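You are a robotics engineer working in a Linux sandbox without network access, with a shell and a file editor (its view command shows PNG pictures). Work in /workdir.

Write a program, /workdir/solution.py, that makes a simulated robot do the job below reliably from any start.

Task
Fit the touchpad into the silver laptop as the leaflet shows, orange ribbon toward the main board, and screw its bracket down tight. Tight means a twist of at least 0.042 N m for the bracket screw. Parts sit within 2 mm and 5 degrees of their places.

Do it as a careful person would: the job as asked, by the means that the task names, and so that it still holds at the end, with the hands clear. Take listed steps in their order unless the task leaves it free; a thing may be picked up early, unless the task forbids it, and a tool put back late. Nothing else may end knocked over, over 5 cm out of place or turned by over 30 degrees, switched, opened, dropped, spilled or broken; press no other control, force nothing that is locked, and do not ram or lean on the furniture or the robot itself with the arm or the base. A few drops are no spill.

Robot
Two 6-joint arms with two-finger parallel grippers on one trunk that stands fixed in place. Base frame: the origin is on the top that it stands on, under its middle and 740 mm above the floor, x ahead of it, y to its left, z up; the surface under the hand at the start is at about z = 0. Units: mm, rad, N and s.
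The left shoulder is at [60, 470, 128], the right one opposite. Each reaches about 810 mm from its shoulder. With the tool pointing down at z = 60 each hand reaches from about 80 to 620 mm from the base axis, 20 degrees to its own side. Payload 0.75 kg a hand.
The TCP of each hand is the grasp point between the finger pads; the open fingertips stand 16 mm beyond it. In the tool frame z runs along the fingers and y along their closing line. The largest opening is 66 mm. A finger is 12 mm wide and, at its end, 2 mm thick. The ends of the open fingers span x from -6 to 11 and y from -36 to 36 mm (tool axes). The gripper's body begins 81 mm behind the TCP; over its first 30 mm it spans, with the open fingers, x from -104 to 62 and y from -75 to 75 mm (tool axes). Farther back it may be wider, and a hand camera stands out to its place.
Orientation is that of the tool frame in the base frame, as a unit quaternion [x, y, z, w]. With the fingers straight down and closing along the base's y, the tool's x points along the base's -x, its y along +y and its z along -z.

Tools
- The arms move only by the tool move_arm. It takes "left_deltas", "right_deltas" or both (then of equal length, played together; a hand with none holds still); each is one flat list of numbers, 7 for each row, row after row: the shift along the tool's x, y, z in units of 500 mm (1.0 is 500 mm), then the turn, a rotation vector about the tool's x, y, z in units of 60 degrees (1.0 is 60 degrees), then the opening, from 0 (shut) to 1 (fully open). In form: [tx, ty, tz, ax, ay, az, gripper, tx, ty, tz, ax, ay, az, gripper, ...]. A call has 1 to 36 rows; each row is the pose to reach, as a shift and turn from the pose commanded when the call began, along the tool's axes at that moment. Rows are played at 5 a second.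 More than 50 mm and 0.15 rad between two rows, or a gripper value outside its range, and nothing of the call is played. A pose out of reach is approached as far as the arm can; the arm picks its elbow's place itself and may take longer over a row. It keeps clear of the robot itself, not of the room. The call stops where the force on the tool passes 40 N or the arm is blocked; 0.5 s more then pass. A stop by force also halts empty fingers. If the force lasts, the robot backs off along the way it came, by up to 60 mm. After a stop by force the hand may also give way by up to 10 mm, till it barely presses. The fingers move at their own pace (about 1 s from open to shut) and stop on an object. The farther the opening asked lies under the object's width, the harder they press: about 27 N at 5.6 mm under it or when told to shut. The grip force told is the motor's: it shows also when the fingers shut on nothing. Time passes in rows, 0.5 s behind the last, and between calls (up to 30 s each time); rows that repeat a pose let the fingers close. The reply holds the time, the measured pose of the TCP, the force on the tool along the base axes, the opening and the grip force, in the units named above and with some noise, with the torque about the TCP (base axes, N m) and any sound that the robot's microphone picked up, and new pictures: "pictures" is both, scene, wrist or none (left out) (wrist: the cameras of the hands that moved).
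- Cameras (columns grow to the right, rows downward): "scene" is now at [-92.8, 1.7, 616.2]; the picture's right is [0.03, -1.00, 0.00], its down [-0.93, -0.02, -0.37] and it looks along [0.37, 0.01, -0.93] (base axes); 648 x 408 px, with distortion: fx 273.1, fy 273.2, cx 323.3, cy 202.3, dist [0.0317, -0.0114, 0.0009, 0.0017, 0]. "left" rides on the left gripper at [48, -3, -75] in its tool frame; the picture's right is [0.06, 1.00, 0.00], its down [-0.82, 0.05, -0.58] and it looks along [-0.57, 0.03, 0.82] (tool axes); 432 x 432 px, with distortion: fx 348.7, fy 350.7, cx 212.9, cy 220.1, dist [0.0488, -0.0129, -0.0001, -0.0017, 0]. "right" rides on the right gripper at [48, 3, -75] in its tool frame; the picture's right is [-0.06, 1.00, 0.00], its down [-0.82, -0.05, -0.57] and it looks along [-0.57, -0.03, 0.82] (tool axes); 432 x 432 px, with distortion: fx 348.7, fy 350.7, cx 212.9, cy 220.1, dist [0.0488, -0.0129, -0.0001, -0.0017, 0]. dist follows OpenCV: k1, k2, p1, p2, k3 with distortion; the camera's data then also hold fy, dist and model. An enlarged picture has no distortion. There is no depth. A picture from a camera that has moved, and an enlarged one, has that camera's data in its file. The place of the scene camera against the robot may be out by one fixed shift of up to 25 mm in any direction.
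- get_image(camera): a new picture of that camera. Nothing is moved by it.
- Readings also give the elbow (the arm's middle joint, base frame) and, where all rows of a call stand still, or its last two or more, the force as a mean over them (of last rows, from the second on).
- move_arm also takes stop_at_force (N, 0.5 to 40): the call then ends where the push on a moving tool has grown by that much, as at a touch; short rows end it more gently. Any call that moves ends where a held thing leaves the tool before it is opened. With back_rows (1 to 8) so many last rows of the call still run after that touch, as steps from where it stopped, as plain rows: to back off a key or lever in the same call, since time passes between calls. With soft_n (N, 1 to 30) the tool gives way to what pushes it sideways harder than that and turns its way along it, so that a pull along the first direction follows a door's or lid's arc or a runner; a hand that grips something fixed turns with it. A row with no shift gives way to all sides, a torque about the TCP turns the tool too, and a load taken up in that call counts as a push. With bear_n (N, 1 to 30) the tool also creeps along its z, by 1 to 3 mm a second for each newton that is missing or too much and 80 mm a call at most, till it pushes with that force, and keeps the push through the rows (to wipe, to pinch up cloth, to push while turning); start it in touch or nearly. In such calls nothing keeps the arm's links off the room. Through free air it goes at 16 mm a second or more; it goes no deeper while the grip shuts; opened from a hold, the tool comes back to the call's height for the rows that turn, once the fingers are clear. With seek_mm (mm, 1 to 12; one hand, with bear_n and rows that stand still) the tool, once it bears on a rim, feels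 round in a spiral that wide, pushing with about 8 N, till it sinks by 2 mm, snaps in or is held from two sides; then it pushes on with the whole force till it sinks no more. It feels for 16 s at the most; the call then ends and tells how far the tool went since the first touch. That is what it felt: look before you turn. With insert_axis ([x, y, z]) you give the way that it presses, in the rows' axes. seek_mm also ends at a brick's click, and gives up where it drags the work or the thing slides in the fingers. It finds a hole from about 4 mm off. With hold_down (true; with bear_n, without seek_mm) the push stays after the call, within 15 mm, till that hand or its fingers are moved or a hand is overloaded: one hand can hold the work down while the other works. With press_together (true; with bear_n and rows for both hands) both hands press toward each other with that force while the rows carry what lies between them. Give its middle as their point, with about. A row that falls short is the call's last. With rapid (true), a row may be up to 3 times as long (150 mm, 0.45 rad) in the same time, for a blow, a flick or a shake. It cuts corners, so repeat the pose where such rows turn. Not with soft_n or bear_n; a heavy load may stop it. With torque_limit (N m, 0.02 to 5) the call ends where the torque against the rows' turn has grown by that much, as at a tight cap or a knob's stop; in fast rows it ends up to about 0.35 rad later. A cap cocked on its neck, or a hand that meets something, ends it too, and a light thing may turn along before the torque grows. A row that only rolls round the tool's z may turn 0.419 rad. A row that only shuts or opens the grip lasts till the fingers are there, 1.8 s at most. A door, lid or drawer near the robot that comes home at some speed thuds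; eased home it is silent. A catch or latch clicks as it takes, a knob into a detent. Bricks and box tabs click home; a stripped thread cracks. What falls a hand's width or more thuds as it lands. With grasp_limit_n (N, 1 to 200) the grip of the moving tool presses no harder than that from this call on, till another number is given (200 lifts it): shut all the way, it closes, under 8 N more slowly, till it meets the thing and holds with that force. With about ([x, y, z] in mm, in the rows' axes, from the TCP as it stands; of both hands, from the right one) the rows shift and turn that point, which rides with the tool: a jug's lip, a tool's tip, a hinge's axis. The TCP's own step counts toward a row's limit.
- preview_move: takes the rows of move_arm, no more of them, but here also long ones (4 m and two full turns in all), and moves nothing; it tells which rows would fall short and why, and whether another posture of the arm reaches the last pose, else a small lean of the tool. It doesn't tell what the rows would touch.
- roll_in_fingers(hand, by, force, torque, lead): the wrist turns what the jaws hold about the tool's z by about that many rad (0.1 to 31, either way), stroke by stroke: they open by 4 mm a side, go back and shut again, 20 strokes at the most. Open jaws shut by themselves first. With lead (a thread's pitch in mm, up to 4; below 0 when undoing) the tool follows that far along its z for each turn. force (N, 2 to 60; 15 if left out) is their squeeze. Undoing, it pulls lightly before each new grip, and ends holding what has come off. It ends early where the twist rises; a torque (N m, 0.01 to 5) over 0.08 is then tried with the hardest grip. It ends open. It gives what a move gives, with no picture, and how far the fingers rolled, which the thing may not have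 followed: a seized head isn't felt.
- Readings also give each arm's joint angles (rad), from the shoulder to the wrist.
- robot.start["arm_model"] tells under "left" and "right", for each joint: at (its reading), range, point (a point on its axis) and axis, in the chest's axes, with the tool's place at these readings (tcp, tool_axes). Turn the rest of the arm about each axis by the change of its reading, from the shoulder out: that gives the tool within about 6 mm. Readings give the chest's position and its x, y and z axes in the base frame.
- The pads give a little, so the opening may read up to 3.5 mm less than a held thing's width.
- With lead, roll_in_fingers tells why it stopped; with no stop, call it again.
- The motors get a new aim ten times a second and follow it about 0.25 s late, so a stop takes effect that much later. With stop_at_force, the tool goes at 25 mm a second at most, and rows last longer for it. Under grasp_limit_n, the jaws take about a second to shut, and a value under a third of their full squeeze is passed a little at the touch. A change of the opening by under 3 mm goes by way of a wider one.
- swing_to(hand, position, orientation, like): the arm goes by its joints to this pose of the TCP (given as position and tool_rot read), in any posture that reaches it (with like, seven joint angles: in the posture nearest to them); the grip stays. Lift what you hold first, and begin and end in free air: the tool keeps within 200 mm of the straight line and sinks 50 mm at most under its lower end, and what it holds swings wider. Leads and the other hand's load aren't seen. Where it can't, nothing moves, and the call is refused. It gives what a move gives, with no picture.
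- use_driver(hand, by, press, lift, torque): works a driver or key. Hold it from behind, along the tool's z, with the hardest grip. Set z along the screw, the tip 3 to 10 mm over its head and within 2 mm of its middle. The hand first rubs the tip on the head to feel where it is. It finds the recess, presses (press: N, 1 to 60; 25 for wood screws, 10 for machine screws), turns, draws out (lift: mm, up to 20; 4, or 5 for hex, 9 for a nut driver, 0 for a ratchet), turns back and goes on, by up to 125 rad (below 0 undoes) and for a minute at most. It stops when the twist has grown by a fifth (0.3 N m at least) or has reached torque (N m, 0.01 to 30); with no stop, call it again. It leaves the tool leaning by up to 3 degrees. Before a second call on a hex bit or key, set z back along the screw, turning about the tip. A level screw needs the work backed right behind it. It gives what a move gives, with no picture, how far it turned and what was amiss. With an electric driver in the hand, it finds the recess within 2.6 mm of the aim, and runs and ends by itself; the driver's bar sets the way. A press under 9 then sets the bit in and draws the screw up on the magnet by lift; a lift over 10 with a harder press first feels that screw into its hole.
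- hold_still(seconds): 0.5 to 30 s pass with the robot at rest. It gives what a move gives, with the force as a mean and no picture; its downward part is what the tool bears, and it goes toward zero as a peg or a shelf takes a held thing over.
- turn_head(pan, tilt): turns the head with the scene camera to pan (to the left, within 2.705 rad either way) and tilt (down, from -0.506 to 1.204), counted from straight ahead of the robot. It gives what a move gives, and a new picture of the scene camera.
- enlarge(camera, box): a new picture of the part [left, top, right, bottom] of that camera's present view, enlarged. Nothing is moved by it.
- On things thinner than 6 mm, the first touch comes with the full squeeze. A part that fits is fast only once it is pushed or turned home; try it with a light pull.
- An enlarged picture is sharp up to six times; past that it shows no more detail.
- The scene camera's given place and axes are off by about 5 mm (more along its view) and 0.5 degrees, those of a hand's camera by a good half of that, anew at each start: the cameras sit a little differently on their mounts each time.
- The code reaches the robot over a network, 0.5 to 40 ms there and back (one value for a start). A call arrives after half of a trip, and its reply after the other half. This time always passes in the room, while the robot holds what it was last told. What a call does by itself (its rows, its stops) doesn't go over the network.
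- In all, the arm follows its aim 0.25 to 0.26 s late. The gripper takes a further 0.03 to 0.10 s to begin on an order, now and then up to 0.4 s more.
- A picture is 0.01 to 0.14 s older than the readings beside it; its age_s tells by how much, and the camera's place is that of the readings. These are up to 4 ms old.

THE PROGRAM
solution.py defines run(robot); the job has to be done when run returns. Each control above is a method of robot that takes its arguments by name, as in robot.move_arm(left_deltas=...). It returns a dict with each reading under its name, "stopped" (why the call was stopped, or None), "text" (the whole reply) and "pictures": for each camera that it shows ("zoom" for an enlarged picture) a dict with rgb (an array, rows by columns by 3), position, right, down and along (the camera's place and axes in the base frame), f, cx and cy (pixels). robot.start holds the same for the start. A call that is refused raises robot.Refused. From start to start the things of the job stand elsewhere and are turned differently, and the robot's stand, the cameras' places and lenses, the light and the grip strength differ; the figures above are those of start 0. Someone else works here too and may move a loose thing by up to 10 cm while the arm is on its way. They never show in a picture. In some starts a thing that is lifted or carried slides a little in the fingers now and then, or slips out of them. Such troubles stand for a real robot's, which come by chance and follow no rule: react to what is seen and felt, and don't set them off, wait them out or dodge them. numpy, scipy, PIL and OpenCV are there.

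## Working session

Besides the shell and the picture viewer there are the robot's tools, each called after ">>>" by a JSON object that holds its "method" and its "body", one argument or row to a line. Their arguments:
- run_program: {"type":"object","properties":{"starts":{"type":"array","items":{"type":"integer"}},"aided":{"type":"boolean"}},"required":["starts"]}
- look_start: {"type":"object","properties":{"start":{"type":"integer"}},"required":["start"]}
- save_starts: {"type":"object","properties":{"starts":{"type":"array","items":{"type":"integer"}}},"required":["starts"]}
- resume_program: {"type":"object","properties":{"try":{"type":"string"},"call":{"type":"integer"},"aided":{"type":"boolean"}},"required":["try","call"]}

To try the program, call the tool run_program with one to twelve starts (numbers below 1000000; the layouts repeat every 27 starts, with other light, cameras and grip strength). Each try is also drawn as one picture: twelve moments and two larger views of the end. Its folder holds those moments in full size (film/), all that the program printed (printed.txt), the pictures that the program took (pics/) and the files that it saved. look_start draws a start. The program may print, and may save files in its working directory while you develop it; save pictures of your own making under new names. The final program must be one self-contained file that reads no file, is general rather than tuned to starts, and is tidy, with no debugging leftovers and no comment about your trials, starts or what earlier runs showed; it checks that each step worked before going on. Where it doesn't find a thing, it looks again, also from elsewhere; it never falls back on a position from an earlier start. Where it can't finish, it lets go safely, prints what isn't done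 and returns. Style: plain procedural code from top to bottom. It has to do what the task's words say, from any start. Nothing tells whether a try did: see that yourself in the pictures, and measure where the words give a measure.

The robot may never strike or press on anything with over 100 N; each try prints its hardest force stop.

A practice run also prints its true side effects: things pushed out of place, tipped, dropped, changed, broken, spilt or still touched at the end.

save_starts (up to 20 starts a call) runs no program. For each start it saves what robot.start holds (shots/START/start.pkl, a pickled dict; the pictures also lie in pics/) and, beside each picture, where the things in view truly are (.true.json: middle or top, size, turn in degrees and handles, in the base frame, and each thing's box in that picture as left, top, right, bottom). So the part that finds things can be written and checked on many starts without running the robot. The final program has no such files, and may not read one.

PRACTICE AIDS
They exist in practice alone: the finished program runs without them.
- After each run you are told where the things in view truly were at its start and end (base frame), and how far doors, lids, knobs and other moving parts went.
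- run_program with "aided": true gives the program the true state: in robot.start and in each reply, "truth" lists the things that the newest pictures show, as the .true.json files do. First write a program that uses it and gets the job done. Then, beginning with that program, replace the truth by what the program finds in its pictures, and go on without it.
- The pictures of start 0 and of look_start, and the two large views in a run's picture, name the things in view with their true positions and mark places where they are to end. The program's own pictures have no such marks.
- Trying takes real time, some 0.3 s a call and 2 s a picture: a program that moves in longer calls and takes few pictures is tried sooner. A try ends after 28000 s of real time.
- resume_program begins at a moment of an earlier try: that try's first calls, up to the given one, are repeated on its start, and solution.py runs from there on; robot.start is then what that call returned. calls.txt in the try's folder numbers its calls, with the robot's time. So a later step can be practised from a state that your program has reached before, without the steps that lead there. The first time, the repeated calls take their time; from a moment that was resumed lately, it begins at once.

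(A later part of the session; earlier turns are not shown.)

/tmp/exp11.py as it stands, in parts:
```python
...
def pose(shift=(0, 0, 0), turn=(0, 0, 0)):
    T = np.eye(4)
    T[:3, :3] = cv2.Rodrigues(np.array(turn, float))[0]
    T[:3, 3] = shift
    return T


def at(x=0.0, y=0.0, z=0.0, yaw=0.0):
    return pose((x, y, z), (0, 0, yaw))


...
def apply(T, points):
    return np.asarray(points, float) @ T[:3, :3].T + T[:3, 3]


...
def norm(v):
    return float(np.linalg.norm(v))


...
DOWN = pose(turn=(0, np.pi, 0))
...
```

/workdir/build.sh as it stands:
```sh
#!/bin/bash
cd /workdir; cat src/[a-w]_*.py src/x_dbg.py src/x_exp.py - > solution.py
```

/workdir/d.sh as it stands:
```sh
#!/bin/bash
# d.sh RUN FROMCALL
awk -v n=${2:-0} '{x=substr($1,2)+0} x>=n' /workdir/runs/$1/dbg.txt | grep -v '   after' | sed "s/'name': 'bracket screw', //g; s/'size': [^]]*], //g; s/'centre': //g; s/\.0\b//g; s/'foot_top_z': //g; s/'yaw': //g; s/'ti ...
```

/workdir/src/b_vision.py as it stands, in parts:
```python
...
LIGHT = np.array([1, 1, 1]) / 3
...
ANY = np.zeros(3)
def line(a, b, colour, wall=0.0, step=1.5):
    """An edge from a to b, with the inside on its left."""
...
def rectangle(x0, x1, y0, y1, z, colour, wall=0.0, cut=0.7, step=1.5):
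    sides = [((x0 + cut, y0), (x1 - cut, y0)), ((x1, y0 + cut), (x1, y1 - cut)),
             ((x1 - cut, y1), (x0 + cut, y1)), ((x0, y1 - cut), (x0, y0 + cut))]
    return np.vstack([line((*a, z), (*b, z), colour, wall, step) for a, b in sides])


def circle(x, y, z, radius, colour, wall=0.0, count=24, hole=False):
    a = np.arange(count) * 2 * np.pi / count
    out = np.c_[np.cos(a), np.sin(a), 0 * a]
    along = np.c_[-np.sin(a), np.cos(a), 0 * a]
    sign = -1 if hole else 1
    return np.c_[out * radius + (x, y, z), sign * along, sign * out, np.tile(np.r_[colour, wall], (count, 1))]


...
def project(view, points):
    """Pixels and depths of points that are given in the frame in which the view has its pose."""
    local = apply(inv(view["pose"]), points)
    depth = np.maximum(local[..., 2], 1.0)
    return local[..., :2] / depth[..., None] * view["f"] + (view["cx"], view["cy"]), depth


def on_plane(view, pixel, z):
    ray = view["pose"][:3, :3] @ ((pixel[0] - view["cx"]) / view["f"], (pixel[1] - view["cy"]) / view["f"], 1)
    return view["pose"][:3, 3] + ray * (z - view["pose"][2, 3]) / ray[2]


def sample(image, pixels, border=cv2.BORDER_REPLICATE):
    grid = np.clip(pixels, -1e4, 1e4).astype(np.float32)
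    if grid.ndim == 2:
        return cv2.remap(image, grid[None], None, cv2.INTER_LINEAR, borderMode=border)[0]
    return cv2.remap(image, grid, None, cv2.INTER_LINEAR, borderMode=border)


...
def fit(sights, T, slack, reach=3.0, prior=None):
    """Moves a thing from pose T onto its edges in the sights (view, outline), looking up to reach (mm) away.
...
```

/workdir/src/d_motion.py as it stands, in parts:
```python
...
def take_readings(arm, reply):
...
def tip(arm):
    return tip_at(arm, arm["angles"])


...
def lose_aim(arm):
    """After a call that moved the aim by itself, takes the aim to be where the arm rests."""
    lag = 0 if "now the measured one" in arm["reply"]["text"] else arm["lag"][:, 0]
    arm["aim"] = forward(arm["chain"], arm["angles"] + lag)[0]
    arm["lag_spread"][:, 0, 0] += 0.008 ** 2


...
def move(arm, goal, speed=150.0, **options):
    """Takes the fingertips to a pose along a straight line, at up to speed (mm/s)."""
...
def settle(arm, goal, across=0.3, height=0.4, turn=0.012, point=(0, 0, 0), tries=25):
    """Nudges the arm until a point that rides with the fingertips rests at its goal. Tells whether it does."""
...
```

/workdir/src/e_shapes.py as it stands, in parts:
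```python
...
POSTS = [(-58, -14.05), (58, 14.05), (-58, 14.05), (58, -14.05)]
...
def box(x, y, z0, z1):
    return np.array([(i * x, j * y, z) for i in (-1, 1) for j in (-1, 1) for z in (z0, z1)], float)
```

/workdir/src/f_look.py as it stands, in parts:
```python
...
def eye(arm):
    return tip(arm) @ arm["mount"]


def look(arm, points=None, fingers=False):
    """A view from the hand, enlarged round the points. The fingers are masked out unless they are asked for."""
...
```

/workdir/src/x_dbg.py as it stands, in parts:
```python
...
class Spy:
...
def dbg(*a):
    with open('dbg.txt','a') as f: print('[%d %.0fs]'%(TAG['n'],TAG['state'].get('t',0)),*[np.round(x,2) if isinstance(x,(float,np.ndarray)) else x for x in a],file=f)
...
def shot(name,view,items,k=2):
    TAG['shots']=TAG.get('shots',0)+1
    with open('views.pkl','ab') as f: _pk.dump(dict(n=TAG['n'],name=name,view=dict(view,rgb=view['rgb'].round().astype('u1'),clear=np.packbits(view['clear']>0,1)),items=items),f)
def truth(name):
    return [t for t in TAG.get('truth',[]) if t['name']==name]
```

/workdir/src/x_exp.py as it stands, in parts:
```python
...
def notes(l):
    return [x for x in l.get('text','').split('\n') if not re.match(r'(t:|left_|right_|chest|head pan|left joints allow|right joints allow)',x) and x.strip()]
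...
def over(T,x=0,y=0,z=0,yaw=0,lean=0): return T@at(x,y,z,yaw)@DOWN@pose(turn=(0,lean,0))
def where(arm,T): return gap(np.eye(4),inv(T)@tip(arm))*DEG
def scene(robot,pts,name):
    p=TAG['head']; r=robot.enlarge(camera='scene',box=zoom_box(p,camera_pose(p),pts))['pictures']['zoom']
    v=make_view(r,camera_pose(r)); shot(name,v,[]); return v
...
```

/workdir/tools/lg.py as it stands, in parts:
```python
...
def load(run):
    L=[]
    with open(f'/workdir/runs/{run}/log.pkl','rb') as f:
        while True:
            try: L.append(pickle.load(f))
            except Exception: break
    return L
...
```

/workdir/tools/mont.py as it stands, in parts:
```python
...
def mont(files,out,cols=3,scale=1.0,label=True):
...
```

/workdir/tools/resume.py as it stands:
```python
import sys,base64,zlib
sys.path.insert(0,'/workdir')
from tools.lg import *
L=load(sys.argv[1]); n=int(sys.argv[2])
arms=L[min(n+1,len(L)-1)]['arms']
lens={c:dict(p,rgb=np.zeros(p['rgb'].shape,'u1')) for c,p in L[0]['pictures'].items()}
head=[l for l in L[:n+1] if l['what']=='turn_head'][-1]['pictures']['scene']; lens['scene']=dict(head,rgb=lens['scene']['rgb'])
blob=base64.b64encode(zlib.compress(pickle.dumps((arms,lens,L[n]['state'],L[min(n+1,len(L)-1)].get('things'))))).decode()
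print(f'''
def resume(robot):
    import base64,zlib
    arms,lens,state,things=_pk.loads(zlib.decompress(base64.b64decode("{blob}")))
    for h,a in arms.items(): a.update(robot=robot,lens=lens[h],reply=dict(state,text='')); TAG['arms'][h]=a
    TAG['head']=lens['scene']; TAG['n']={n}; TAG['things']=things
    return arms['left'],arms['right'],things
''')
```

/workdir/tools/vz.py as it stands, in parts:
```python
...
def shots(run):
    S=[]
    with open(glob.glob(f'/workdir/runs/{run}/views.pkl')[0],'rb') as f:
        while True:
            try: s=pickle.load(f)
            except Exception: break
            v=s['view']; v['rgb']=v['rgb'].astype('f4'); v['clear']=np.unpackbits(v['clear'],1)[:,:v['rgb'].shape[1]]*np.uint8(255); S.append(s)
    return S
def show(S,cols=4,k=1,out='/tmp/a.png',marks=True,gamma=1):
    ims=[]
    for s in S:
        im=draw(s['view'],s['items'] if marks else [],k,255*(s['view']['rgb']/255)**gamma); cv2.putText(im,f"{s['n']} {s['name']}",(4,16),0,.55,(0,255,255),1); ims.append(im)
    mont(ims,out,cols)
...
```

```bash
cd /workdir; python3 - <<'E'
from tools.vz import *
L=load('016_start0')
for l in L[9:40]:
    if 'left_position' in l: print(l['n'],l['right_position'],l['right_joint angles'],l['right_wrist_force'],l['right_moment'],l['right_gripper_width'],l['left_position'],notes(l))
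S=shots('016_start0')
show([S[i] for i in (0,1,2,3,8,14,17,22)],4,.85,gamma=.7)
E
```

```text
142 [156.7, -32.5, 27.6] [1.367, 0.469, 0.0, 1.593, -0.033, 1.105, -1.473] [-0.3, 0.2, 1.5] [-0.15, 0.05, -0.04] 13.9 [156.5, 122.6, 85.9] []
144 [156.0, -31.6, 27.3] [1.368, 0.469, 0.0, 1.593, -0.031, 1.101, 0.908] [-0.7, 0.0, 0.6] [0.14, -0.09, 0.02] 6.3 [156.4, 122.8, 85.7] []
145 [156.9, -32.9, 27.3] [1.367, 0.469, 0.0, 1.593, -0.033, 1.108, -0.278] [-0.3, -0.6, 1.7] [-0.15, 0.0, 0.04] 14.2 [156.5, 122.7, 85.3] []
147 [159.8, -33.3, 27.5] [1.361, 0.469, 0.0, 1.593, -0.038, 1.105, -1.475] [2.0, -0.7, 1.5] [0.02, -0.03, 0.0] 14.2 [156.4, 122.7, 85.2] []
148 [154.2, -32.7, 27.4] [1.372, 0.469, 0.0, 1.593, -0.031, 1.108, 0.827] [0.2, -1.3, 3.0] [-0.22, -0.09, 0.99] 5.9 [156.4, 122.8, 85.1] []
149 [156.0, -35.2, 27.5] [1.368, 0.469, 0.0, 1.593, -0.037, 1.121, 0.791] [0.9, -2.1, 4.3] [-0.3, -0.04, 0.24] 12.9 [156.4, 122.9, 85.0] ["right hand out of reach, approached as far as the arm can: row 1 (row 1: the arm can't take that pose from this posture; short by 0.0 mm and 0.105 rad)"]
151 [156.4, -32.1, 27.2] [1.367, 0.469, 0.0, 1.593, -0.035, 1.103, -0.382] [0.4, 2.2, 1.7] [-0.17, 0.08, -0.06] 14.1 [156.3, 122.9, 84.9] []
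152 [155.7, -30.6, 27.3] [1.37, 0.469, 0.0, 1.593, -0.033, 1.098, 2.0] [-0.1, 4.5, -0.3] [-0.12, 0.04, -0.02] 6.3 [156.3, 123.0, 84.8] []
153 [158.2, -32.2, 27.3] [1.363, 0.469, 0.0, 1.593, -0.033, 1.1, 0.812] [0.1, 0.4, 1.1] [0.21, -0.1, 0.01] 14.2 [156.3, 123.3, 84.8] []
155 [157.6, -32.5, 27.3] [1.365, 0.469, 0.0, 1.593, -0.035, 1.103, -0.386] [0.8, 1.7, 1.9] [-0.12, 0.12, -0.05] 14.2 [156.3, 123.3, 84.8] []
156 [155.6, -31.2, 27.3] [1.368, 0.469, 0.0, 1.593, -0.031, 1.1, 1.995] [1.0, -0.1, -0.5] [-0.12, 0.09, 0.0] 6.1 [156.2, 123.4, 84.7] []
157 [157.6, -31.5, 27.3] [1.365, 0.469, 0.0, 1.595, -0.031, 1.098, 0.812] [0.3, -2.0, 1.1] [0.22, -0.08, 0.0] 14.2 [156.2, 123.4, 84.6] []
159 [156.7, -32.1, 27.2] [1.367, 0.469, 0.0, 1.593, -0.035, 1.103, -0.382] [-0.8, -1.4, 2.2] [-0.18, 0.08, -0.04] 14.1 [156.2, 123.4, 84.6] []
160 [155.7, -31.3, 27.3] [1.368, 0.469, 0.0, 1.593, -0.031, 1.1, 1.998] [1.1, 2.0, 3.4] [-0.24, 0.07, 0.01] 6.3 [156.2, 123.4, 84.5] []
161 [157.1, -31.8, 27.4] [1.367, 0.469, 0.0, 1.593, -0.033, 1.101, 0.815] [0.0, -0.6, 0.6] [0.2, -0.07, 0.02] 14.1 [156.2, 123.4, 84.5] []
163 [157.1, -31.7, 27.4] [1.367, 0.469, 0.0, 1.593, -0.033, 1.101, -0.384] [0.5, -0.9, 1.2] [-0.11, 0.08, 0.01] 14.1 [156.2, 123.5, 84.5] []
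164 [156.1, -32.2, 27.5] [1.368, 0.469, 0.0, 1.593, -0.033, 1.105, 1.995] [0.2, 0.7, 3.6] [-0.18, -0.04, 0.06] 6.3 [156.1, 123.5, 84.4] []
165 [158.4, -31.9, 27.3] [1.363, 0.469, 0.0, 1.593, -0.033, 1.101, 0.813] [0.9, 1.7, 2.7] [-0.13, 0.08, -0.05] 14.2 [156.1, 123.5, 84.4] []
167 [156.4, -30.8, 27.5] [1.367, 0.469, 0.0, 1.595, -0.033, 1.098, -0.384] [-0.3, 2.3, 2.4] [-0.1, 0.09, -0.02] 14.2 [156.1, 123.5, 84.4] []
168 [156.5, -32.7, 27.3] [1.367, 0.469, 0.0, 1.595, -0.031, 1.105, 1.995] [0.4, 2.7, 3.4] [-0.21, 0.04, 0.05] 6.3 [156.1, 123.5, 84.3] []
169 [157.1, -32.2, 27.2] [1.365, 0.469, 0.0, 1.595, -0.031, 1.101, 0.808] [0.4, -0.7, 0.7] [0.08, -0.06, 0.04] 14.2 [156.1, 123.5, 84.3] []
171 [157.3, -32.0, 27.2] [1.365, 0.469, 0.0, 1.595, -0.033, 1.101, -0.384] [1.0, 1.0, 1.2] [-0.14, 0.06, -0.04] 14.2 [156.1, 123.5, 84.3] []
172 [156.0, -32.1, 27.2] [1.368, 0.469, 0.0, 1.593, -0.031, 1.103, 1.997] [-0.1, 0.7, 4.3] [-0.22, 0.1, 0.0] 6.3 [156.1, 123.5, 84.3] []
```

View /tmp/a.png

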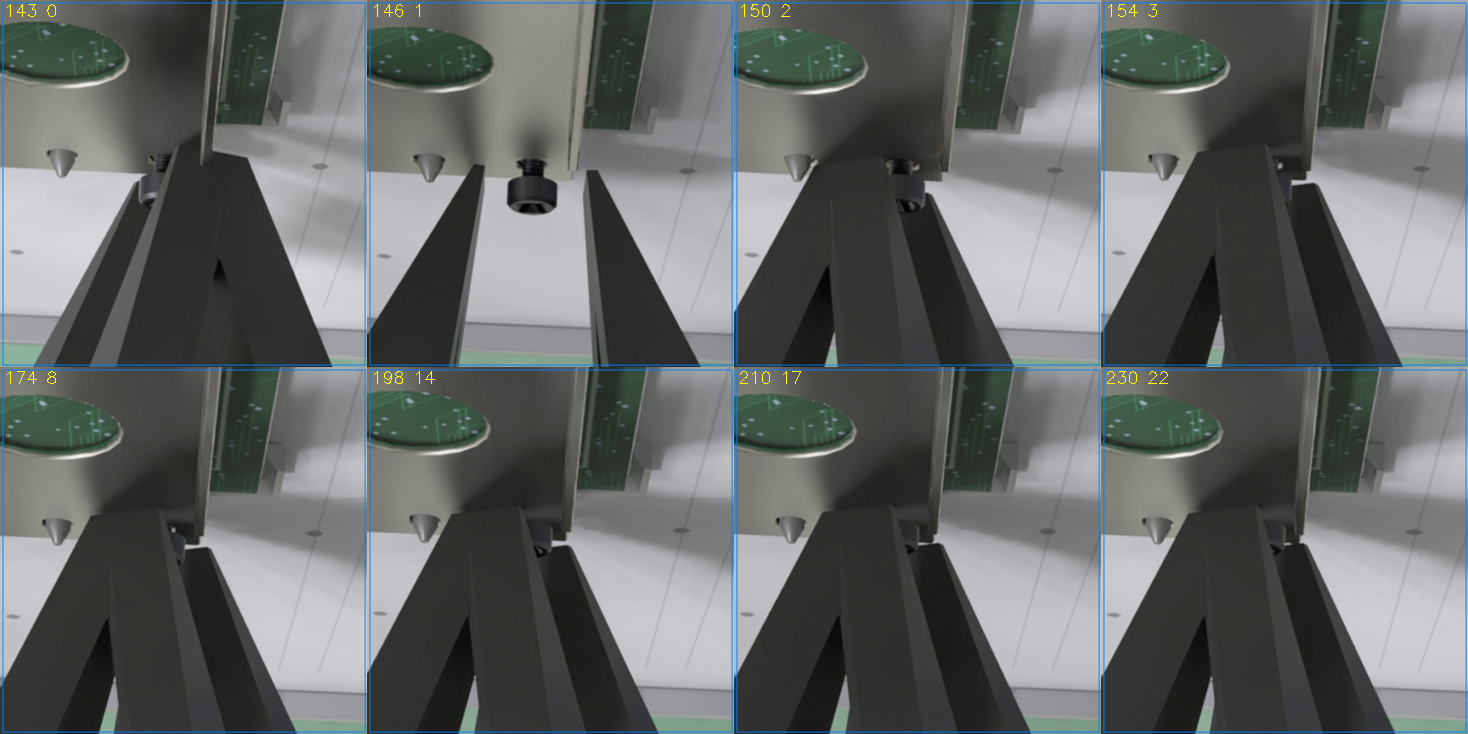

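View /workdir/runs/016_start0/film.png

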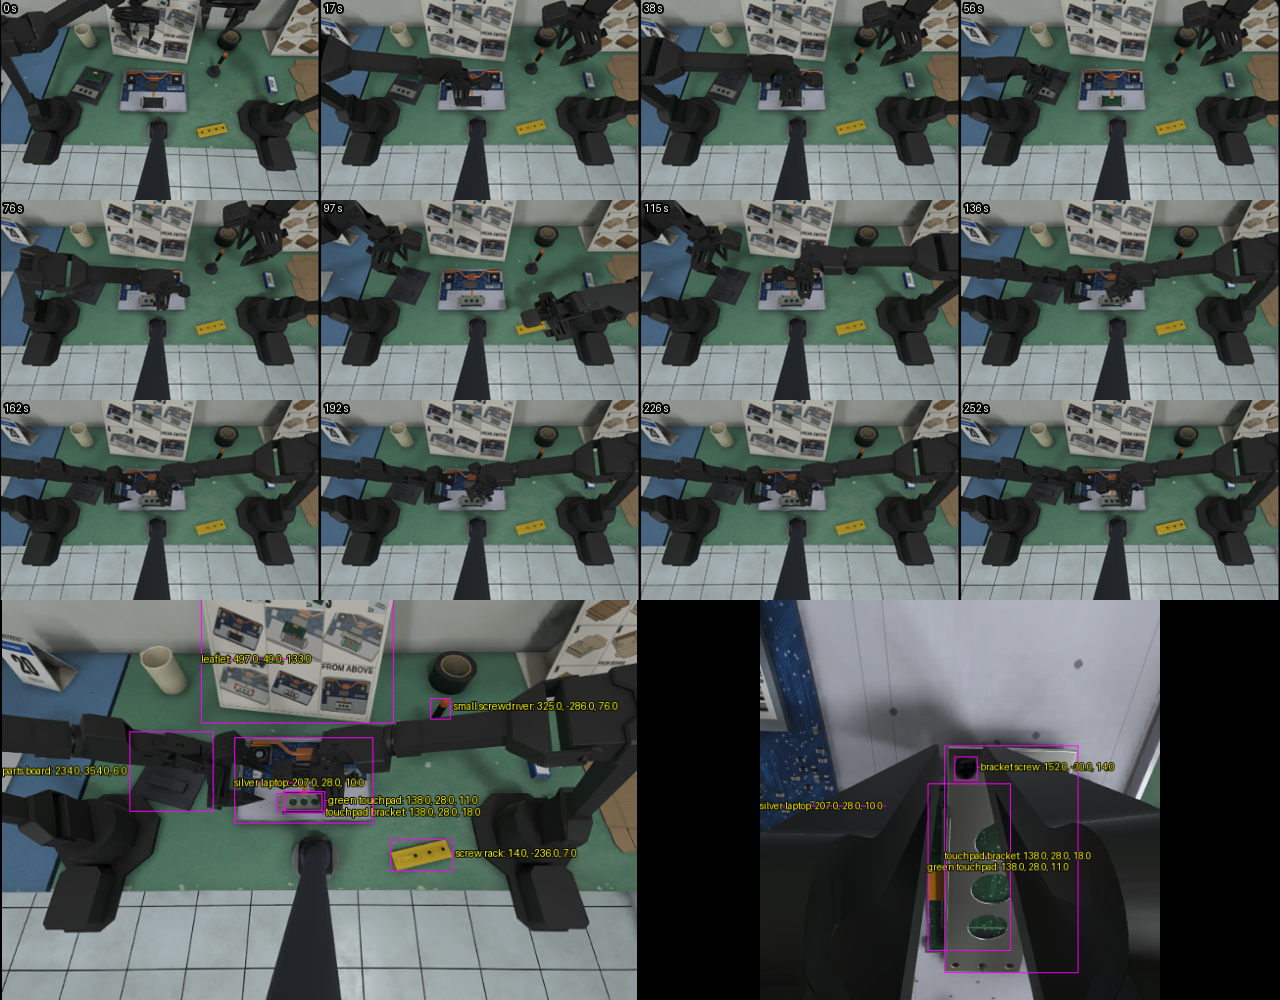

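```bash
cd /workdir; tail -n 2 runs/016_start0/calls.txt; python3 - <<'E'
from tools.ed import *
open('/workdir/src/x_exp.py','a').write('''
def play(B,rows,**o):
    flat=[]
    for z,a,w in rows: flat+=[0,0,z/500,0,0,a/(np.pi/3),w/66]
    r=B['robot'].move_arm(right_deltas=[float(v) for v in flat],**o); take_readings(B,r); B['aim']=B['aim']@at(z=z,yaw=a); B['opening']=w
    if r['stopped'] or 'out of reach' in r['text']: lose_aim(B)
    return r
''')
E
(python3 tools/resume.py 015_start0 133; cat <<'E'
def run(robot):
    robot=Spy(robot); A,B,_=resume(robot); take_readings(B,robot.start); lose_aim(B); B['opening']=12
    seat=at(139,28,9.3,-np.pi/2); hole=seat@at(*POSTS[1],5.2)
    head=circle(0,0,0,3.24,-LIGHT,4,48)
    def rep(n): 
        r=B['reply']; dbg(n,where(B,hole)[:3],B['angles'][5],B['force'],r['right_moment'][2],B['width'],r['right_gripper_force'],notes(r),[(t['yaw'],t['centre'][2]) for t in truth('bracket screw') if t['centre'][1]>-100])
    def centre():
        nonlocal hole
        g=over(hole,0,0,1.3,np.pi+1.2); move(B,g)
        v=look(B,apply(hole,box(12,12,0,0))); H,sh,_=fit([(v,head)],hole@at(z=4.2),[5,5,.1,.001,.001,.001],2); shot('head',v,[(head,H)]); hole=H@at(z=-4.2)
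        settle(B,over(hole,0,0,1.3,np.pi+1.2)@at(-.5),.5,.4,.05); rep('  at')
    for F,tq in ((8,.02),(8,.03),(8,.04),(200,.03),(200,.04),(200,.05),(200,.06),(200,.08),(200,.1),(200,.13),(200,.16),(200,.2),(200,.2),(200,.2),(200,.2),(200,.1),(200,.06)):
        centre()
        play(B,[(0,0,0)],grasp_limit_n=F)
        play(B,[(0,.04*k,0) for k in range(1,31)],torque_limit=tq); rep('turn %g %g'%(F,tq))
        play(B,[(0,0,12),(0,0,12)])
E
) | ./build.sh
```

```text
230 250.5 s enlarge
231 251.6 s move_arm
```

>>> {"method": "resume_program", "body": {
  "try": "016_start0",
  "call": 207,
  "aided": true
}}

```text
start 0: the program ran to its end; ended at 515 s after 153 calls; force stops 0; side effects: tp screw is still touched; picture: runs/017_start0/film.png
truly, at the start (base frame, mm): green touchpad middle [277.0, 342.0, 14.0], turned -103.0 degrees; touchpad bracket middle [190.0, 367.0, 16.0], turned -108.0 degrees; leaflet middle [497.0, 49.0, 133.0], turned -97.0 degrees; small screwdriver middle [325.0, -286.0, 76.0], turned -85.0 degrees; silver laptop middle [208.0, 30.0, 10.0], turned -90.0 degrees; screwdriver stand middle [324.0, -285.0, 23.0], turned -85.0 degrees; parts board middle [234.0, 354.0, 6.0], turned -106.0 degrees; duct tape middle [530.0, -390.0, 24.0], turned -90.0 degrees; screw rack middle [14.0, -237.0, 7.0], turned -77.0 degrees; mug middle [520.0, 430.0, 48.0], turned 60.0 degrees
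truly, at the end (base frame, mm): green touchpad middle [139.0, 32.0, 11.0], turned -90.0 degrees; touchpad bracket middle [139.0, 31.0, 18.0], turned -90.0 degrees; bracket screw middle [152.0, -26.0, 14.0], turned -118.0 degrees; bracket screw middle [17.0, -252.0, 14.0], turned -77.0 degrees; silver laptop middle [208.0, 31.0, 10.0], turned -90.0 degrees; screw rack middle [14.0, -236.0, 7.0], turned -77.0 degrees; parts board middle [234.0, 354.0, 6.0], turned -106.0 degrees; screwdriver stand middle [324.0, -285.0, 23.0], turned -85.0 degrees; small screwdriver middle [325.0, -286.0, 76.0], turned -85.0 degrees; leaflet middle [497.0, 49.0, 133.0], turned -97.0 degrees
```

```bash
cd /workdir; R=$(ls runs | tail -1); echo $R; ./d.sh $R 0 260
```

```text
017_start0
[140 228s] at [ 0.26 -0.29 1.07] -1.5 [-0.2 0. -2.7] -0.04 11.8 0.1 [] [(-34, 14)]
[142 237s] turn 8 0.02 [-0.19 -1.29 1.99] -0.3 [-1. 0.4 0.4] -0.02 6.1 8.3 [] [(-54, 14)]
[147 243s] at [-0.44 -0.42 1.44] -1.48 [ 0.7 4.6 -1.9] -0.01 12.2 0.1 [] [(-54, 14)]
[149 253s] turn 8 0.03 [ 0.56 -1.48 1.84] -0.28 [-0.6 -0.1 -0.4] -0.03 5.9 8.3 [] [(-71, 14)]
[157 262s] at [-0.47 -0.09 1.37] -1.49 [ 2.5 8. -1.6] 0 12 0.2 [] [(-71, 14)]
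[159 273s] turn 8 0.04 [ 1.41 -2.01 1.86] -0.29 [0.4 5.9 0. ] -0.01 6.1 7.1 [] [(-71, 14)]
[166 281s] at [ 0.21 -0.39 1.14] -1.5 [0.7 2.6 3.3] 0.02 12 0 [] [(-71, 14)]
[168 288s] turn 200 0.03 [ 0.86 -1.33 1.03] -0.89 [-1.5 -4.3 -0.5] 0.01 5.3 27.2 ['stopped in row 17 (right hand): the torque grew by the amount asked; the commanded pose is now the measured one'] [(-98, 14)]
[176 296s] at [ 0.29 -0.48 1.22] -1.49 [-1.3 -6.5 1.1] -0.06 12.3 0 [] [(-98, 14)]
[178 307s] turn 200 0.04 [-0.83 -2.2 1.08] -0.29 [-1.6 -6.8 -0.5] 0.05 5.3 27.1 [] [(-112, 14)]
[183 314s] at [-0.32 -0.22 1.4 ] -1.5 [ 1.4 6.1 -1. ] 0 12.3 0.1 [] [(-112, 14)]
[185 326s] turn 200 0.05 [ 0.56 -1.3 1.38] -0.3 [-0.8 -2.3 -0.5] 0.03 5.3 27.1 [] [(-114, 14)]
[190 332s] at [-0.53 -0.32 1.51] -1.48 [0.4 4. 1.6] 0 12.3 0 [] [(-114, 14)]
[192 345s] turn 200 0.06 [ 0.4 -1.55 1.11] -0.29 [0.7 0.4 0.7] 0.07 5.3 26.7 [] [(-117, 14)]
[196 351s] at [-0. -0.92 0.92] -1.49 [ 2.5 10.8 -1.6] 0 12.3 0.1 [] [(-117, 14)]
[198 361s] turn 200 0.08 [ 0.9 -1.83 2.01] -0.29 [0.7 6.2 0.2] 0.02 5.5 27.2 [] [(-117, 14)]
[202 367s] at [-0.47 -0.16 1.4 ] -1.49 [1.3 3.9 1.9] -0.01 12.5 0 [] [(-117, 14)]
[204 379s] turn 200 0.1 [-0.21 -1.38 1.19] -0.3 [-0.4 -2. 1. ] 0.05 5.3 26.7 [] [(-120, 14)]
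[209 386s] at [-0.17 -0.81 1.69] -1.49 [-2. -7.1 -0.2] 0 12.3 0.1 [] [(-120, 14)]
[211 393s] turn 200 0.13 [-0.81 -1.46 1.3 ] -0.3 [-0.3 -1.3 2.9] -0.01 5.5 26.6 [] [(-120, 14)]
[215 399s] at [-0.45 -0.87 0.91] -1.49 [-0.1 -1.1 1.3] 0.04 11.6 0.1 [] [(-120, 14)]
[217 408s] turn 200 0.16 [-0.92 -1.61 0.98] -0.3 [-1. -5.2 2.3] 0 5.5 27.1 [] [(-122, 14)]
[225 417s] at [-0.27 -0.4 1.05] -1.49 [ 0.3 -2.7 1.7] 0 12.5 0 [] [(-122, 14)]
[227 424s] turn 200 0.2 [ 3.45 -0.84 0.75] -0.3 [-1.2 -5.3 9. ] 0.04 2.3 27.1 [] [(-121, 14)]
[234 433s] at [-0.32 -0.91 1.48] -1.5 [ 0.8 1.7 -0.6] 0.01 12.3 0.1 [] [(-121, 14)]
[236 440s] turn 200 0.2 [ 0.04 -1.65 1.54] -0.3 [-0.4 -3. 0.1] 0.08 5.5 26.9 [] [(-121, 14)]
[245 450s] at [ 0.21 -0.35 1.33] -1.49 [-0.5 -3.5 -0.5] 0 11.6 0.1 [] [(-121, 14)]
[247 457s] turn 200 0.2 [ 3.77 -1.11 0.95] -0.3 [-0.7 -6.3 8.2] 0.12 2.3 27.6 [] [(-119, 14)]
[256 467s] at [ 0.28 -0.38 1.17] -1.49 [-0.5 -2.6 -0.3] 0.01 12.3 0.1 [] [(-119, 14)]
[258 473s] turn 200 0.2 [2.31 2.55 1.55] -0.77 [ 0. -4.4 -0.5] 0.02 0 19.5 ['stopped in row 20 (right hand): the held thing left the tool; the commanded pose is now the measured one'] [(-118, 14)]
[267 481s] at [-0.34 -0.69 1.62] -1.48 [1.1 2. 2.6] 0.01 12 0 [] [(-118, 14)]
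[269 489s] turn 200 0.1 [-0.3 -1.4 1.04] -0.3 [-0.8 -2.8 3.9] 0.06 5.5 26.7 [] [(-119, 14)]
[283 503s] at [-0.4 -0.65 1.26] -1.5 [1.4 4.3 0.4] 0.04 12.5 0 [] [(-119, 14)]
[285 514s] turn 200 0.06 [ 4.87 -0.88 1.02] -0.29 [-1.7 -3.8 2.7] 0.03 0 18.9 [] [(-118, 14)]
```

```bash
cd /workdir; (python3 tools/resume.py 015_start0 133; cat <<'E'
def run(robot):
    robot=Spy(robot); A,B,_=resume(robot); take_readings(B,robot.start); lose_aim(B); B['opening']=14
    seat=at(139,28,9.3,-np.pi/2); hole=seat@at(*POSTS[1],5.2)
    move(B,at(z=30)@tip(B)); B['opening']=50; move(B,over(hole,0,0,170,np.pi)); move(A,at(200,260,200,-np.pi/2)@DOWN)
    D=at(325,-286,144,0)
    scene(robot,apply(D,box(35,35,-144,0)),'driver')
    scene(robot,apply(tip(B),box(110,80,-200,0)),'hand')
    for yaw in (.6,1.6):
        for dx,z in ((0,40),(0,8)):
            move(B,over(D@at(yaw=yaw),dx,0,z)); shot('drv',look(B,apply(D,box(25,25,-144,0))),[])
    move(B,over(D@at(yaw=1.6),-60,0,10)); move(B,over(D@at(yaw=1.6),-60,0,-50,0,-.6)); shot('drv',look(B),[])
    shot('drv',look(B,apply(D,box(10,10,-110,-70))),[]); shot('drv',look(B,apply(D,box(10,10,-40,0))),[])
    move(B,over(D@at(yaw=1.6),-60,0,40)); move(B,at(200,-100,120,np.pi/2)@DOWN)
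    move(A,at(200,200,160,-np.pi/2)@DOWN@pose(turn=(0,-.9,0)))
    for yaw in (np.pi/2,0):
        move(B,at(200,-100,120,yaw)@DOWN); shot('hand',look(A),[(np.vstack([rectangle(-104,62,-75,75,z,ANY,step=10) for z in (-96,-126)]),tip(B))])
E
) | ./build.sh
```

```text
(no output)
```

>>> {"method": "resume_program", "body": {
  "try": "016_start0",
  "call": 207,
  "aided": true
}}

```text
start 0: the program ran to its end; ended at 256 s after 25 calls; force stops 0; side effects: none; picture: runs/018_start0/film.png
truly, at the start (base frame, mm): green touchpad middle [277.0, 342.0, 14.0], turned -103.0 degrees; touchpad bracket middle [190.0, 367.0, 16.0], turned -108.0 degrees; leaflet middle [497.0, 49.0, 133.0], turned -97.0 degrees; small screwdriver middle [325.0, -286.0, 76.0], turned -85.0 degrees; silver laptop middle [208.0, 30.0, 10.0], turned -90.0 degrees; screwdriver stand middle [324.0, -285.0, 23.0], turned -85.0 degrees; parts board middle [234.0, 354.0, 6.0], turned -106.0 degrees; duct tape middle [530.0, -390.0, 24.0], turned -90.0 degrees; screw rack middle [14.0, -237.0, 7.0], turned -77.0 degrees; mug middle [520.0, 430.0, 48.0], turned 60.0 degrees
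truly, at the end (base frame, mm): green touchpad middle [139.0, 28.0, 11.0], turned -90.0 degrees; touchpad bracket middle [138.0, 28.0, 18.0], turned -90.0 degrees; bracket screw middle [153.0, -30.0, 14.0], turned -34.0 degrees; bracket screw middle [10.0, -221.0, 14.0], turned -77.0 degrees; bracket screw middle [17.0, -252.0, 14.0], turned -77.0 degrees; silver laptop middle [207.0, 29.0, 10.0], turned -90.0 degrees; parts board middle [234.0, 354.0, 6.0], turned -106.0 degrees; small screwdriver middle [325.0, -286.0, 76.0], turned -85.0 degrees; screwdriver stand middle [324.0, -285.0, 23.0], turned -85.0 degrees; screw rack middle [14.0, -236.0, 7.0], turned -77.0 degrees; leaflet middle [497.0, 49.0, 133.0], turned -97.0 degrees; mug middle [520.0, 430.0, 48.0], turned 60.0 degrees
truly, parts that move: flat brown box left lid wing turns from 90 (shut) to 0 (open) degrees: 0 at the start, 0 to 0 on the way, 0 at the end; flat brown box left back ear turns from 90 (shut) to 0 (open) degrees: 0 at the start, 0 to 0 on the way, 0 at the end
```

```bash
cd /workdir; python3 - <<'E'
from tools.vz import *
S=shots('018_start0')
for s in S[:2]:
    v=s['view']; v['rgb']=v['rgb'][:,108:540]; v['clear']=v['clear'][:,108:540]
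show(S,4,1.1,gamma=.7)
E
```

```text
(no output)
```

View /tmp/a.png

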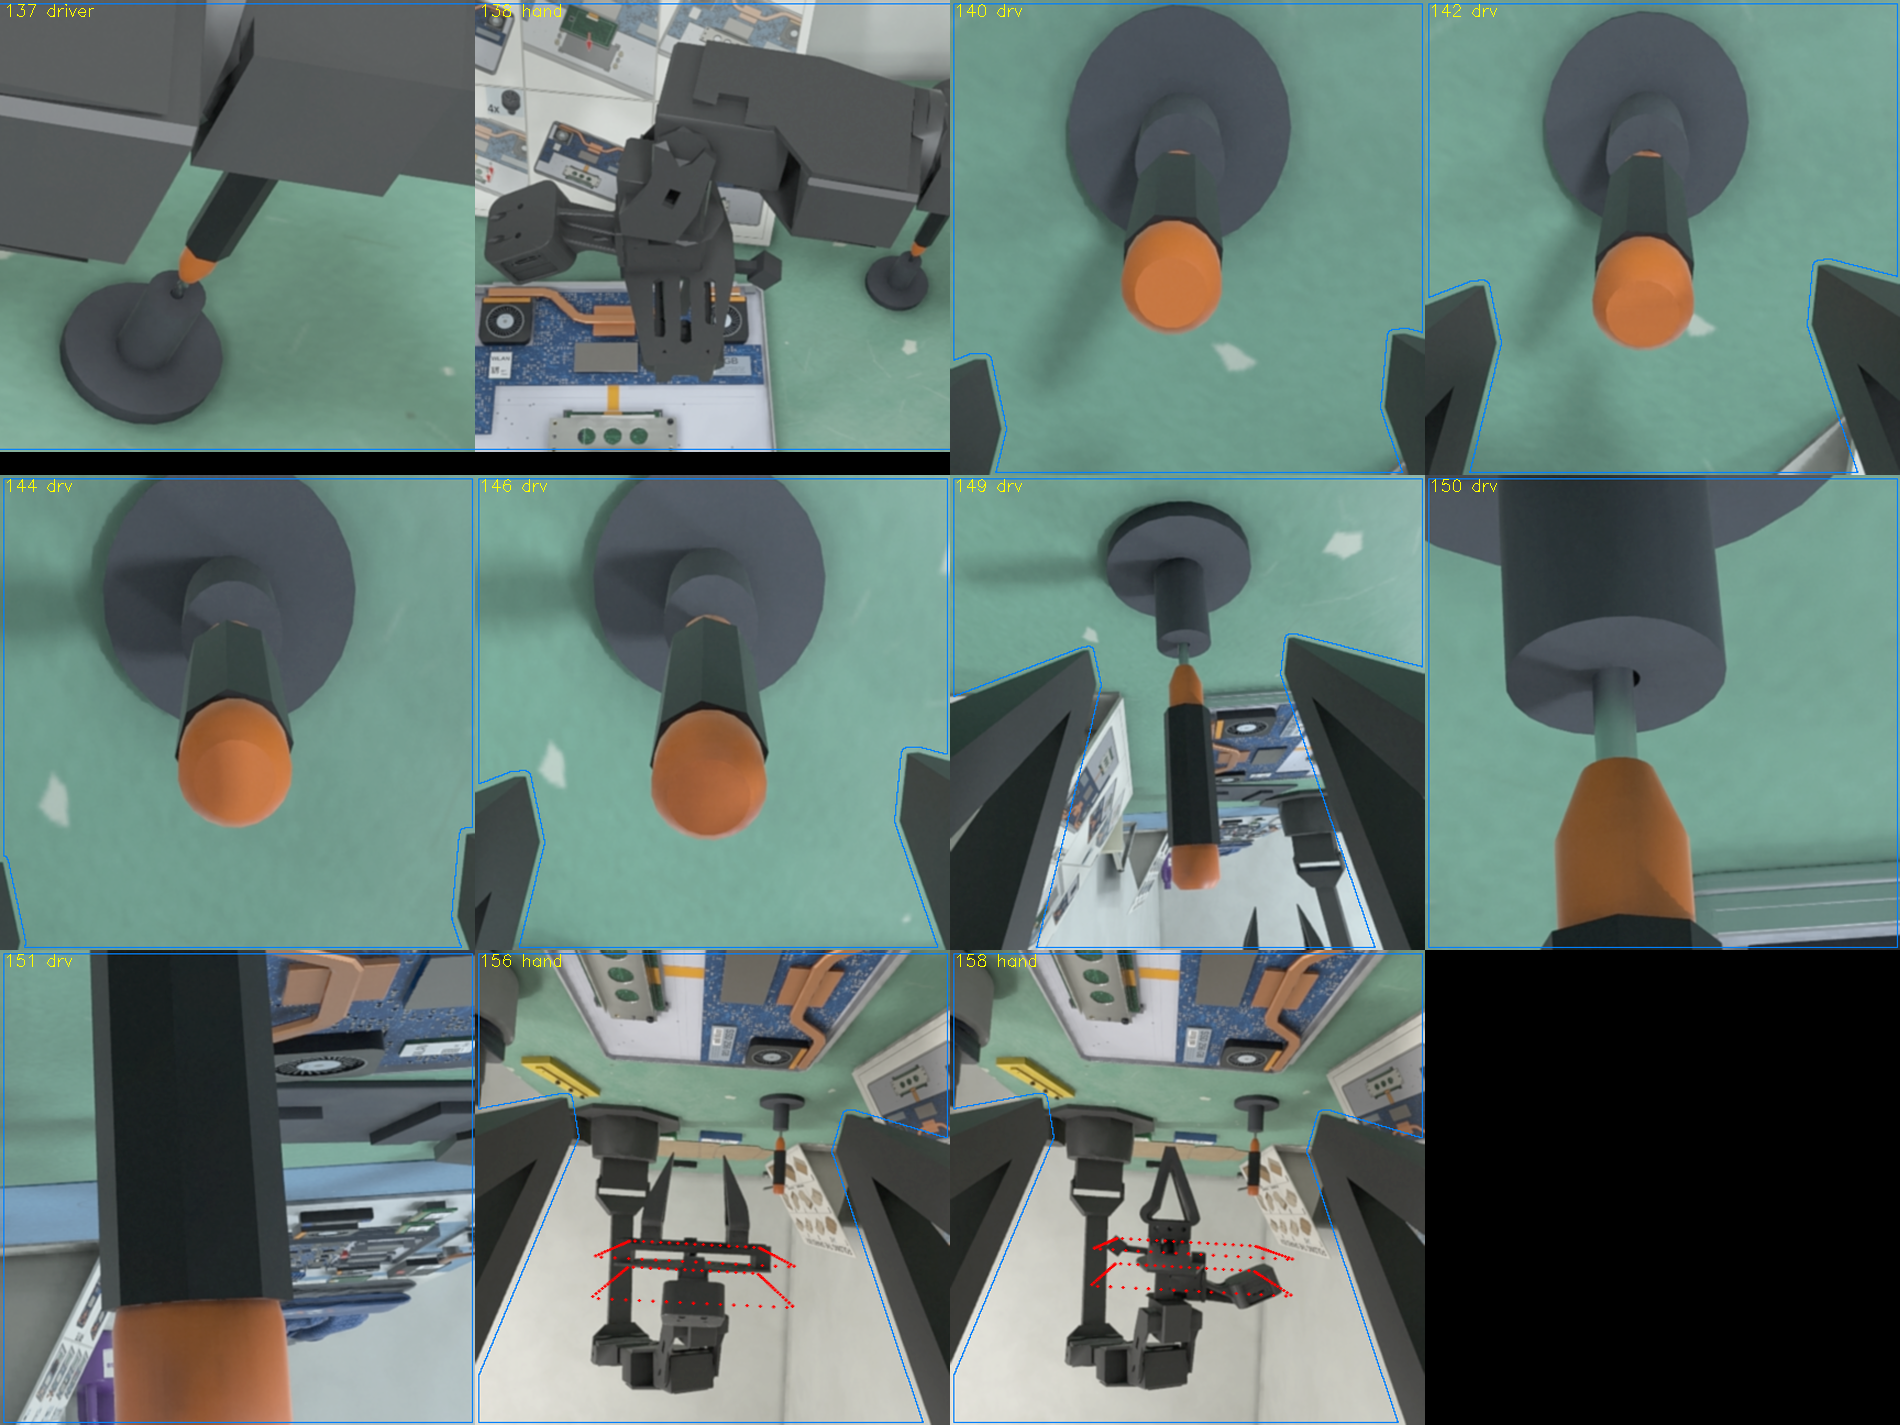

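```bash
cd /workdir; (python3 tools/resume.py 015_start0 133; cat <<'E'
def run(robot):
    robot=Spy(robot); A,B,_=resume(robot); take_readings(B,robot.start); lose_aim(B); B['opening']=12
    move(A,at(200,260,200,-np.pi/2)@DOWN)
    seat=at(139,28,9.3,-np.pi/2); hole=seat@at(*POSTS[1],5.2)
    head=circle(0,0,0,3.24,-LIGHT,4,48)
    def rep(n): 
        r=B['reply']; dbg(n,where(B,hole)[:3],B['angles'][5],B['force'],r['right_moment'][2],B['width'],r['right_gripper_force'],[x[:60] for x in notes(r)],[(t['yaw'],t['centre'][2]) for t in truth('bracket screw') if t['centre'][1]>-100])
    def centre():
        nonlocal hole
        g=over(hole,0,0,1.3,np.pi+1.6); move(B,g)
        v=look(B,apply(hole,box(12,12,0,0))); H,sh,_=fit([(v,head)],hole@at(z=4.2),[5,5,.1,.001,.001,.001],2); shot('head',v,[(head,H)]); hole=H@at(z=-4.2)
        settle(B,over(hole,0,0,1.3,np.pi+1.6)@at(-1,-.7),.5,.4,.05)
    centre()
    for tq in (.02,.03,.04):
        play(B,[(0,.41*k,12) for k in range(1,5)],torque_limit=tq); rep('free %g'%tq); centre()
    for tq,st in ((.03,.41),(.04,.41),(.05,.41),(.06,.41),(.07,.41),(.08,.41),(.09,.41),(.1,.41),(.12,.41),(.15,.41),(.15,.41),(.05,.2),(.06,.2),(.07,.2),(.07,.41),(.08,.41),(.3,.8),(.3,.8)):
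        play(B,[(0,0,0)],grasp_limit_n=200)
        try: play(B,[(0,st*k,0) for k in range(1,round(1.64/st)+1)],torque_limit=tq,rapid=st>.5); rep('turn %g %g'%(st,tq))
        except robot.Refused as e: dbg(e)
        play(B,[(0,0,12),(0,0,12)])
        centre()
    r=robot.roll_in_fingers(hand='right',by=2,force=60,torque=0.06,lead=0.5); take_readings(B,r); lose_aim(B); rep('roll')
E
) | ./build.sh
```

```text
(no output)
```

>>> {"method": "resume_program", "body": {
  "try": "016_start0",
  "call": 207,
  "aided": true
}}

```text
start 0: the program ran to its end; ended at 534 s after 279 calls; force stops 0; side effects: none; picture: runs/019_start0/film.png
truly, at the start (base frame, mm): green touchpad middle [277.0, 342.0, 14.0], turned -103.0 degrees; touchpad bracket middle [190.0, 367.0, 16.0], turned -108.0 degrees; leaflet middle [497.0, 49.0, 133.0], turned -97.0 degrees; small screwdriver middle [325.0, -286.0, 76.0], turned -85.0 degrees; silver laptop middle [208.0, 30.0, 10.0], turned -90.0 degrees; screwdriver stand middle [324.0, -285.0, 23.0], turned -85.0 degrees; parts board middle [234.0, 354.0, 6.0], turned -106.0 degrees; duct tape middle [530.0, -390.0, 24.0], turned -90.0 degrees; screw rack middle [14.0, -237.0, 7.0], turned -77.0 degrees; mug middle [520.0, 430.0, 48.0], turned 60.0 degrees
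truly, at the end (base frame, mm): green touchpad middle [136.0, 38.0, 11.0], turned -91.0 degrees; touchpad bracket middle [136.0, 38.0, 18.0], turned -91.0 degrees; bracket screw middle [149.0, -20.0, 14.0], turned -92.0 degrees; bracket screw middle [10.0, -221.0, 14.0], turned -77.0 degrees; bracket screw middle [17.0, -252.0, 14.0], turned -77.0 degrees; silver laptop middle [205.0, 37.0, 10.0], turned -91.0 degrees; parts board middle [234.0, 354.0, 6.0], turned -106.0 degrees; screw rack middle [14.0, -236.0, 7.0], turned -77.0 degrees; screwdriver stand middle [324.0, -285.0, 23.0], turned -85.0 degrees; small screwdriver middle [325.0, -286.0, 76.0], turned -85.0 degrees; leaflet middle [497.0, 49.0, 133.0], turned -97.0 degrees; mug middle [520.0, 430.0, 48.0], turned 60.0 degrees
```

```bash
cd /workdir; R=$(ls runs | tail -1); echo $R; ./d.sh $R 0 260
```

```text
019_start0
[143 234s] free 0.02 [-0.03 -1.23 0.7 ] -0.26 [ 2.2 5.3 -0.1] 0 11.8 0 [] [(-34, 14)]
[155 248s] free 0.03 [-1.5 -0.65 1.62] -0.26 [-0.1 3. -1.3] 0.02 11.8 0.1 [] [(-34, 14)]
[173 266s] free 0.04 [-0.23 -0.69 1.16] -0.26 [ 2.6 9.1 -2.3] -0.06 11.8 0.1 [] [(-34, 14)]
[179 276s] turn 0.41 0.03 [ 0.44 -1.51 1.39] -0.73 [ 0.2 -4.5 -0.5] -0.02 5.5 27.1 ['stopped in row 4 (right hand): the torque grew by the amount'] [(-95, 14)]
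[188 287s] turn 0.41 0.04 [-0.17 -1.75 1.46] -0.26 [ 0.2 0.8 -0.8] 0.05 5.5 26.9 [] [(-110, 14)]
[200 302s] turn 0.41 0.05 [ 0.13 -1.85 1.3 ] -0.27 [ 1. 6.3 -1. ] 0.03 5.3 27.1 [] [(-112, 14)]
[213 317s] turn 0.41 0.06 [4.27 1.42 1.18] -0.26 [ 0.2 -3.6 3. ] -0.03 0 18.7 [] [(-107, 14)]
[222 329s] turn 0.41 0.07 [-0.7 -1.72 1.26] -0.26 [-0.5 -5.4 3.1] 0.02 5.3 27.9 [] [(-112, 14)]
[233 344s] turn 0.41 0.08 [ 3.47 -1.45 1.29] -0.26 [-1.1 -4.5 -0.5] 0 0 18.7 ['stopped in row 4 (right hand): the held thing left the tool;'] [(-108, 14)]
[242 356s] turn 0.41 0.09 [-1.4 -1.06 2.11] -0.26 [ 0. -0.8 1.7] -0.02 5.5 26.9 [] [(-108, 14)]
[255 371s] turn 0.41 0.1 [-0.03 -1.6 1.18] -0.26 [-0.7 1. 0.7] 0.06 5.3 26.6 [] [(-115, 14)]
[262 382s] turn 0.41 0.12 [ 0.03 -1.7 1.18] -0.26 [1.2 2.8 0.7] 0.02 5.3 27.1 [] [(-116, 14)]
[268 392s] turn 0.41 0.15 [ 2.61 -1.18 1.22] -0.26 [-0.7 -8.8 1.5] 0.06 0 19.3 [] [(-116, 14)]
[298 419s] turn 0.41 0.15 [-1.31 2.08 1.86] -1.89 [ 0.5 -2.8 0.6] 0.02 0 20.5 ['stopped in row 1 (right hand): the held thing left the tool;'] [(-116, 14)]
[308 427s] turn 0.2 0.05 [1.13 2.34 1.01] -1.4 [-0.8 -4.1 -0.4] 0.03 0 20.9 ['stopped in row 4 (right hand): the held thing left the tool;'] [(-116, 14)]
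[327 442s] turn 0.2 0.06 [-0.53 1.71 1.48] -1.7 [ 0.2 -0.6 0.2] 0.01 0 21.5 ['stopped in row 3 (right hand): the held thing left the tool;'] [(-116, 14)]
[335 449s] turn 0.2 0.07 [0.25 2.79 2.31] -1.6 [ 0. -2.5 -0.5] 0.04 0 21.7 ['stopped in row 4 (right hand): the held thing left the tool;'] [(-114, 14)]
[342 456s] turn 0.41 0.07 [-0.08 -1.98 0.97] -0.25 [0.5 1.6 0.2] 0.05 5.3 26.9 [] [(-115, 14)]
[353 470s] turn 0.41 0.08 [ 3.02 -1.42 1.23] -0.27 [-1.4 -5.5 -0.7] 0.02 0 19 ['stopped in row 4 (right hand): the held thing left the tool;'] [(-112, 14)]
[382 496s] row 1 steps farther than a row can; nothing moved
[403 512s] row 1 steps farther than a row can; nothing moved
[410 534s] roll [1.88 9.03 1.38] -0.04 [-0.4 -2.8 2.2] 0.01 0 21.4 ['fingers rolled: 1.326', 'strokes: 2', 'stopped: the grip shut on nothing'] [(-92, 14)]
```

```bash
cd /workdir; python3 - <<'E'
from tools.vz import *
S={s['n']:s['view'] for s in shots('018_start0')}
def orange(v):
    r,g,b=v['rgb'].transpose(2,0,1); return (r-g>.2*r)&(r-b>.35*r)&(r>40)
# triangulate the cap
A=np.zeros((3,3));b=np.zeros(3)
for n in (140,142,144,146,149):
    v=S[n]; k,lab,st,c=cv2.connectedComponentsWithStats(orange(v).astype('u1')); i=1+st[1:,4].argmax()
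    o=v['pose'][:3,3]; d=on_plane(v,c[i],100)-o; d/=norm(d); P=np.eye(3)-np.outer(d,d); A+=P;b+=P@o
    print(n,on_plane(v,c[i],137))
C=np.linalg.solve(A,b); print(C)
ims=[]
for n in (149,150):
    v=S[n]; d=C-v['pose'][:3,3]; d[2]=0; d/=norm(d); u=np.cross(d,(0,0,1))
    X,Z=np.meshgrid(np.arange(-40,40,.125),np.arange(150,-5,-.125))
    im=sample(v['rgb'],project(v,C*(1,1,0)+X[...,None]*u+Z[...,None]*(0,0,1))[0],cv2.BORDER_CONSTANT); im=np.ascontiguousarray((255*(im/255)**.7).astype('u1')[:,:,::-1])
    for z in range(0,150,5):
        y=(150-z)*8; cv2.line(im,(0,y),(640 if z%10==0 else 220,y),(0,255,255),1); cv2.putText(im,str(z),(2,y),0,.5,(0,0,255),1)
    for x in range(-40,40,5): cv2.line(im,(320+x*8,0),(320+x*8,1240),(255,255,0) if x else (0,0,255),1) if abs(x)<=10 else 0
    ims.append(im)
mont(ims,'/tmp/a.png',2)
E
```

```text
140 [ 327.051 -286.963  137.   ]
142 [ 327.166 -286.971  137.   ]
144 [ 326.521 -286.736  137.   ]
146 [ 326.84  -286.765  137.   ]
149 [ 329.139 -899.693  137.   ]
[ 326.776 -288.016  140.888]
```

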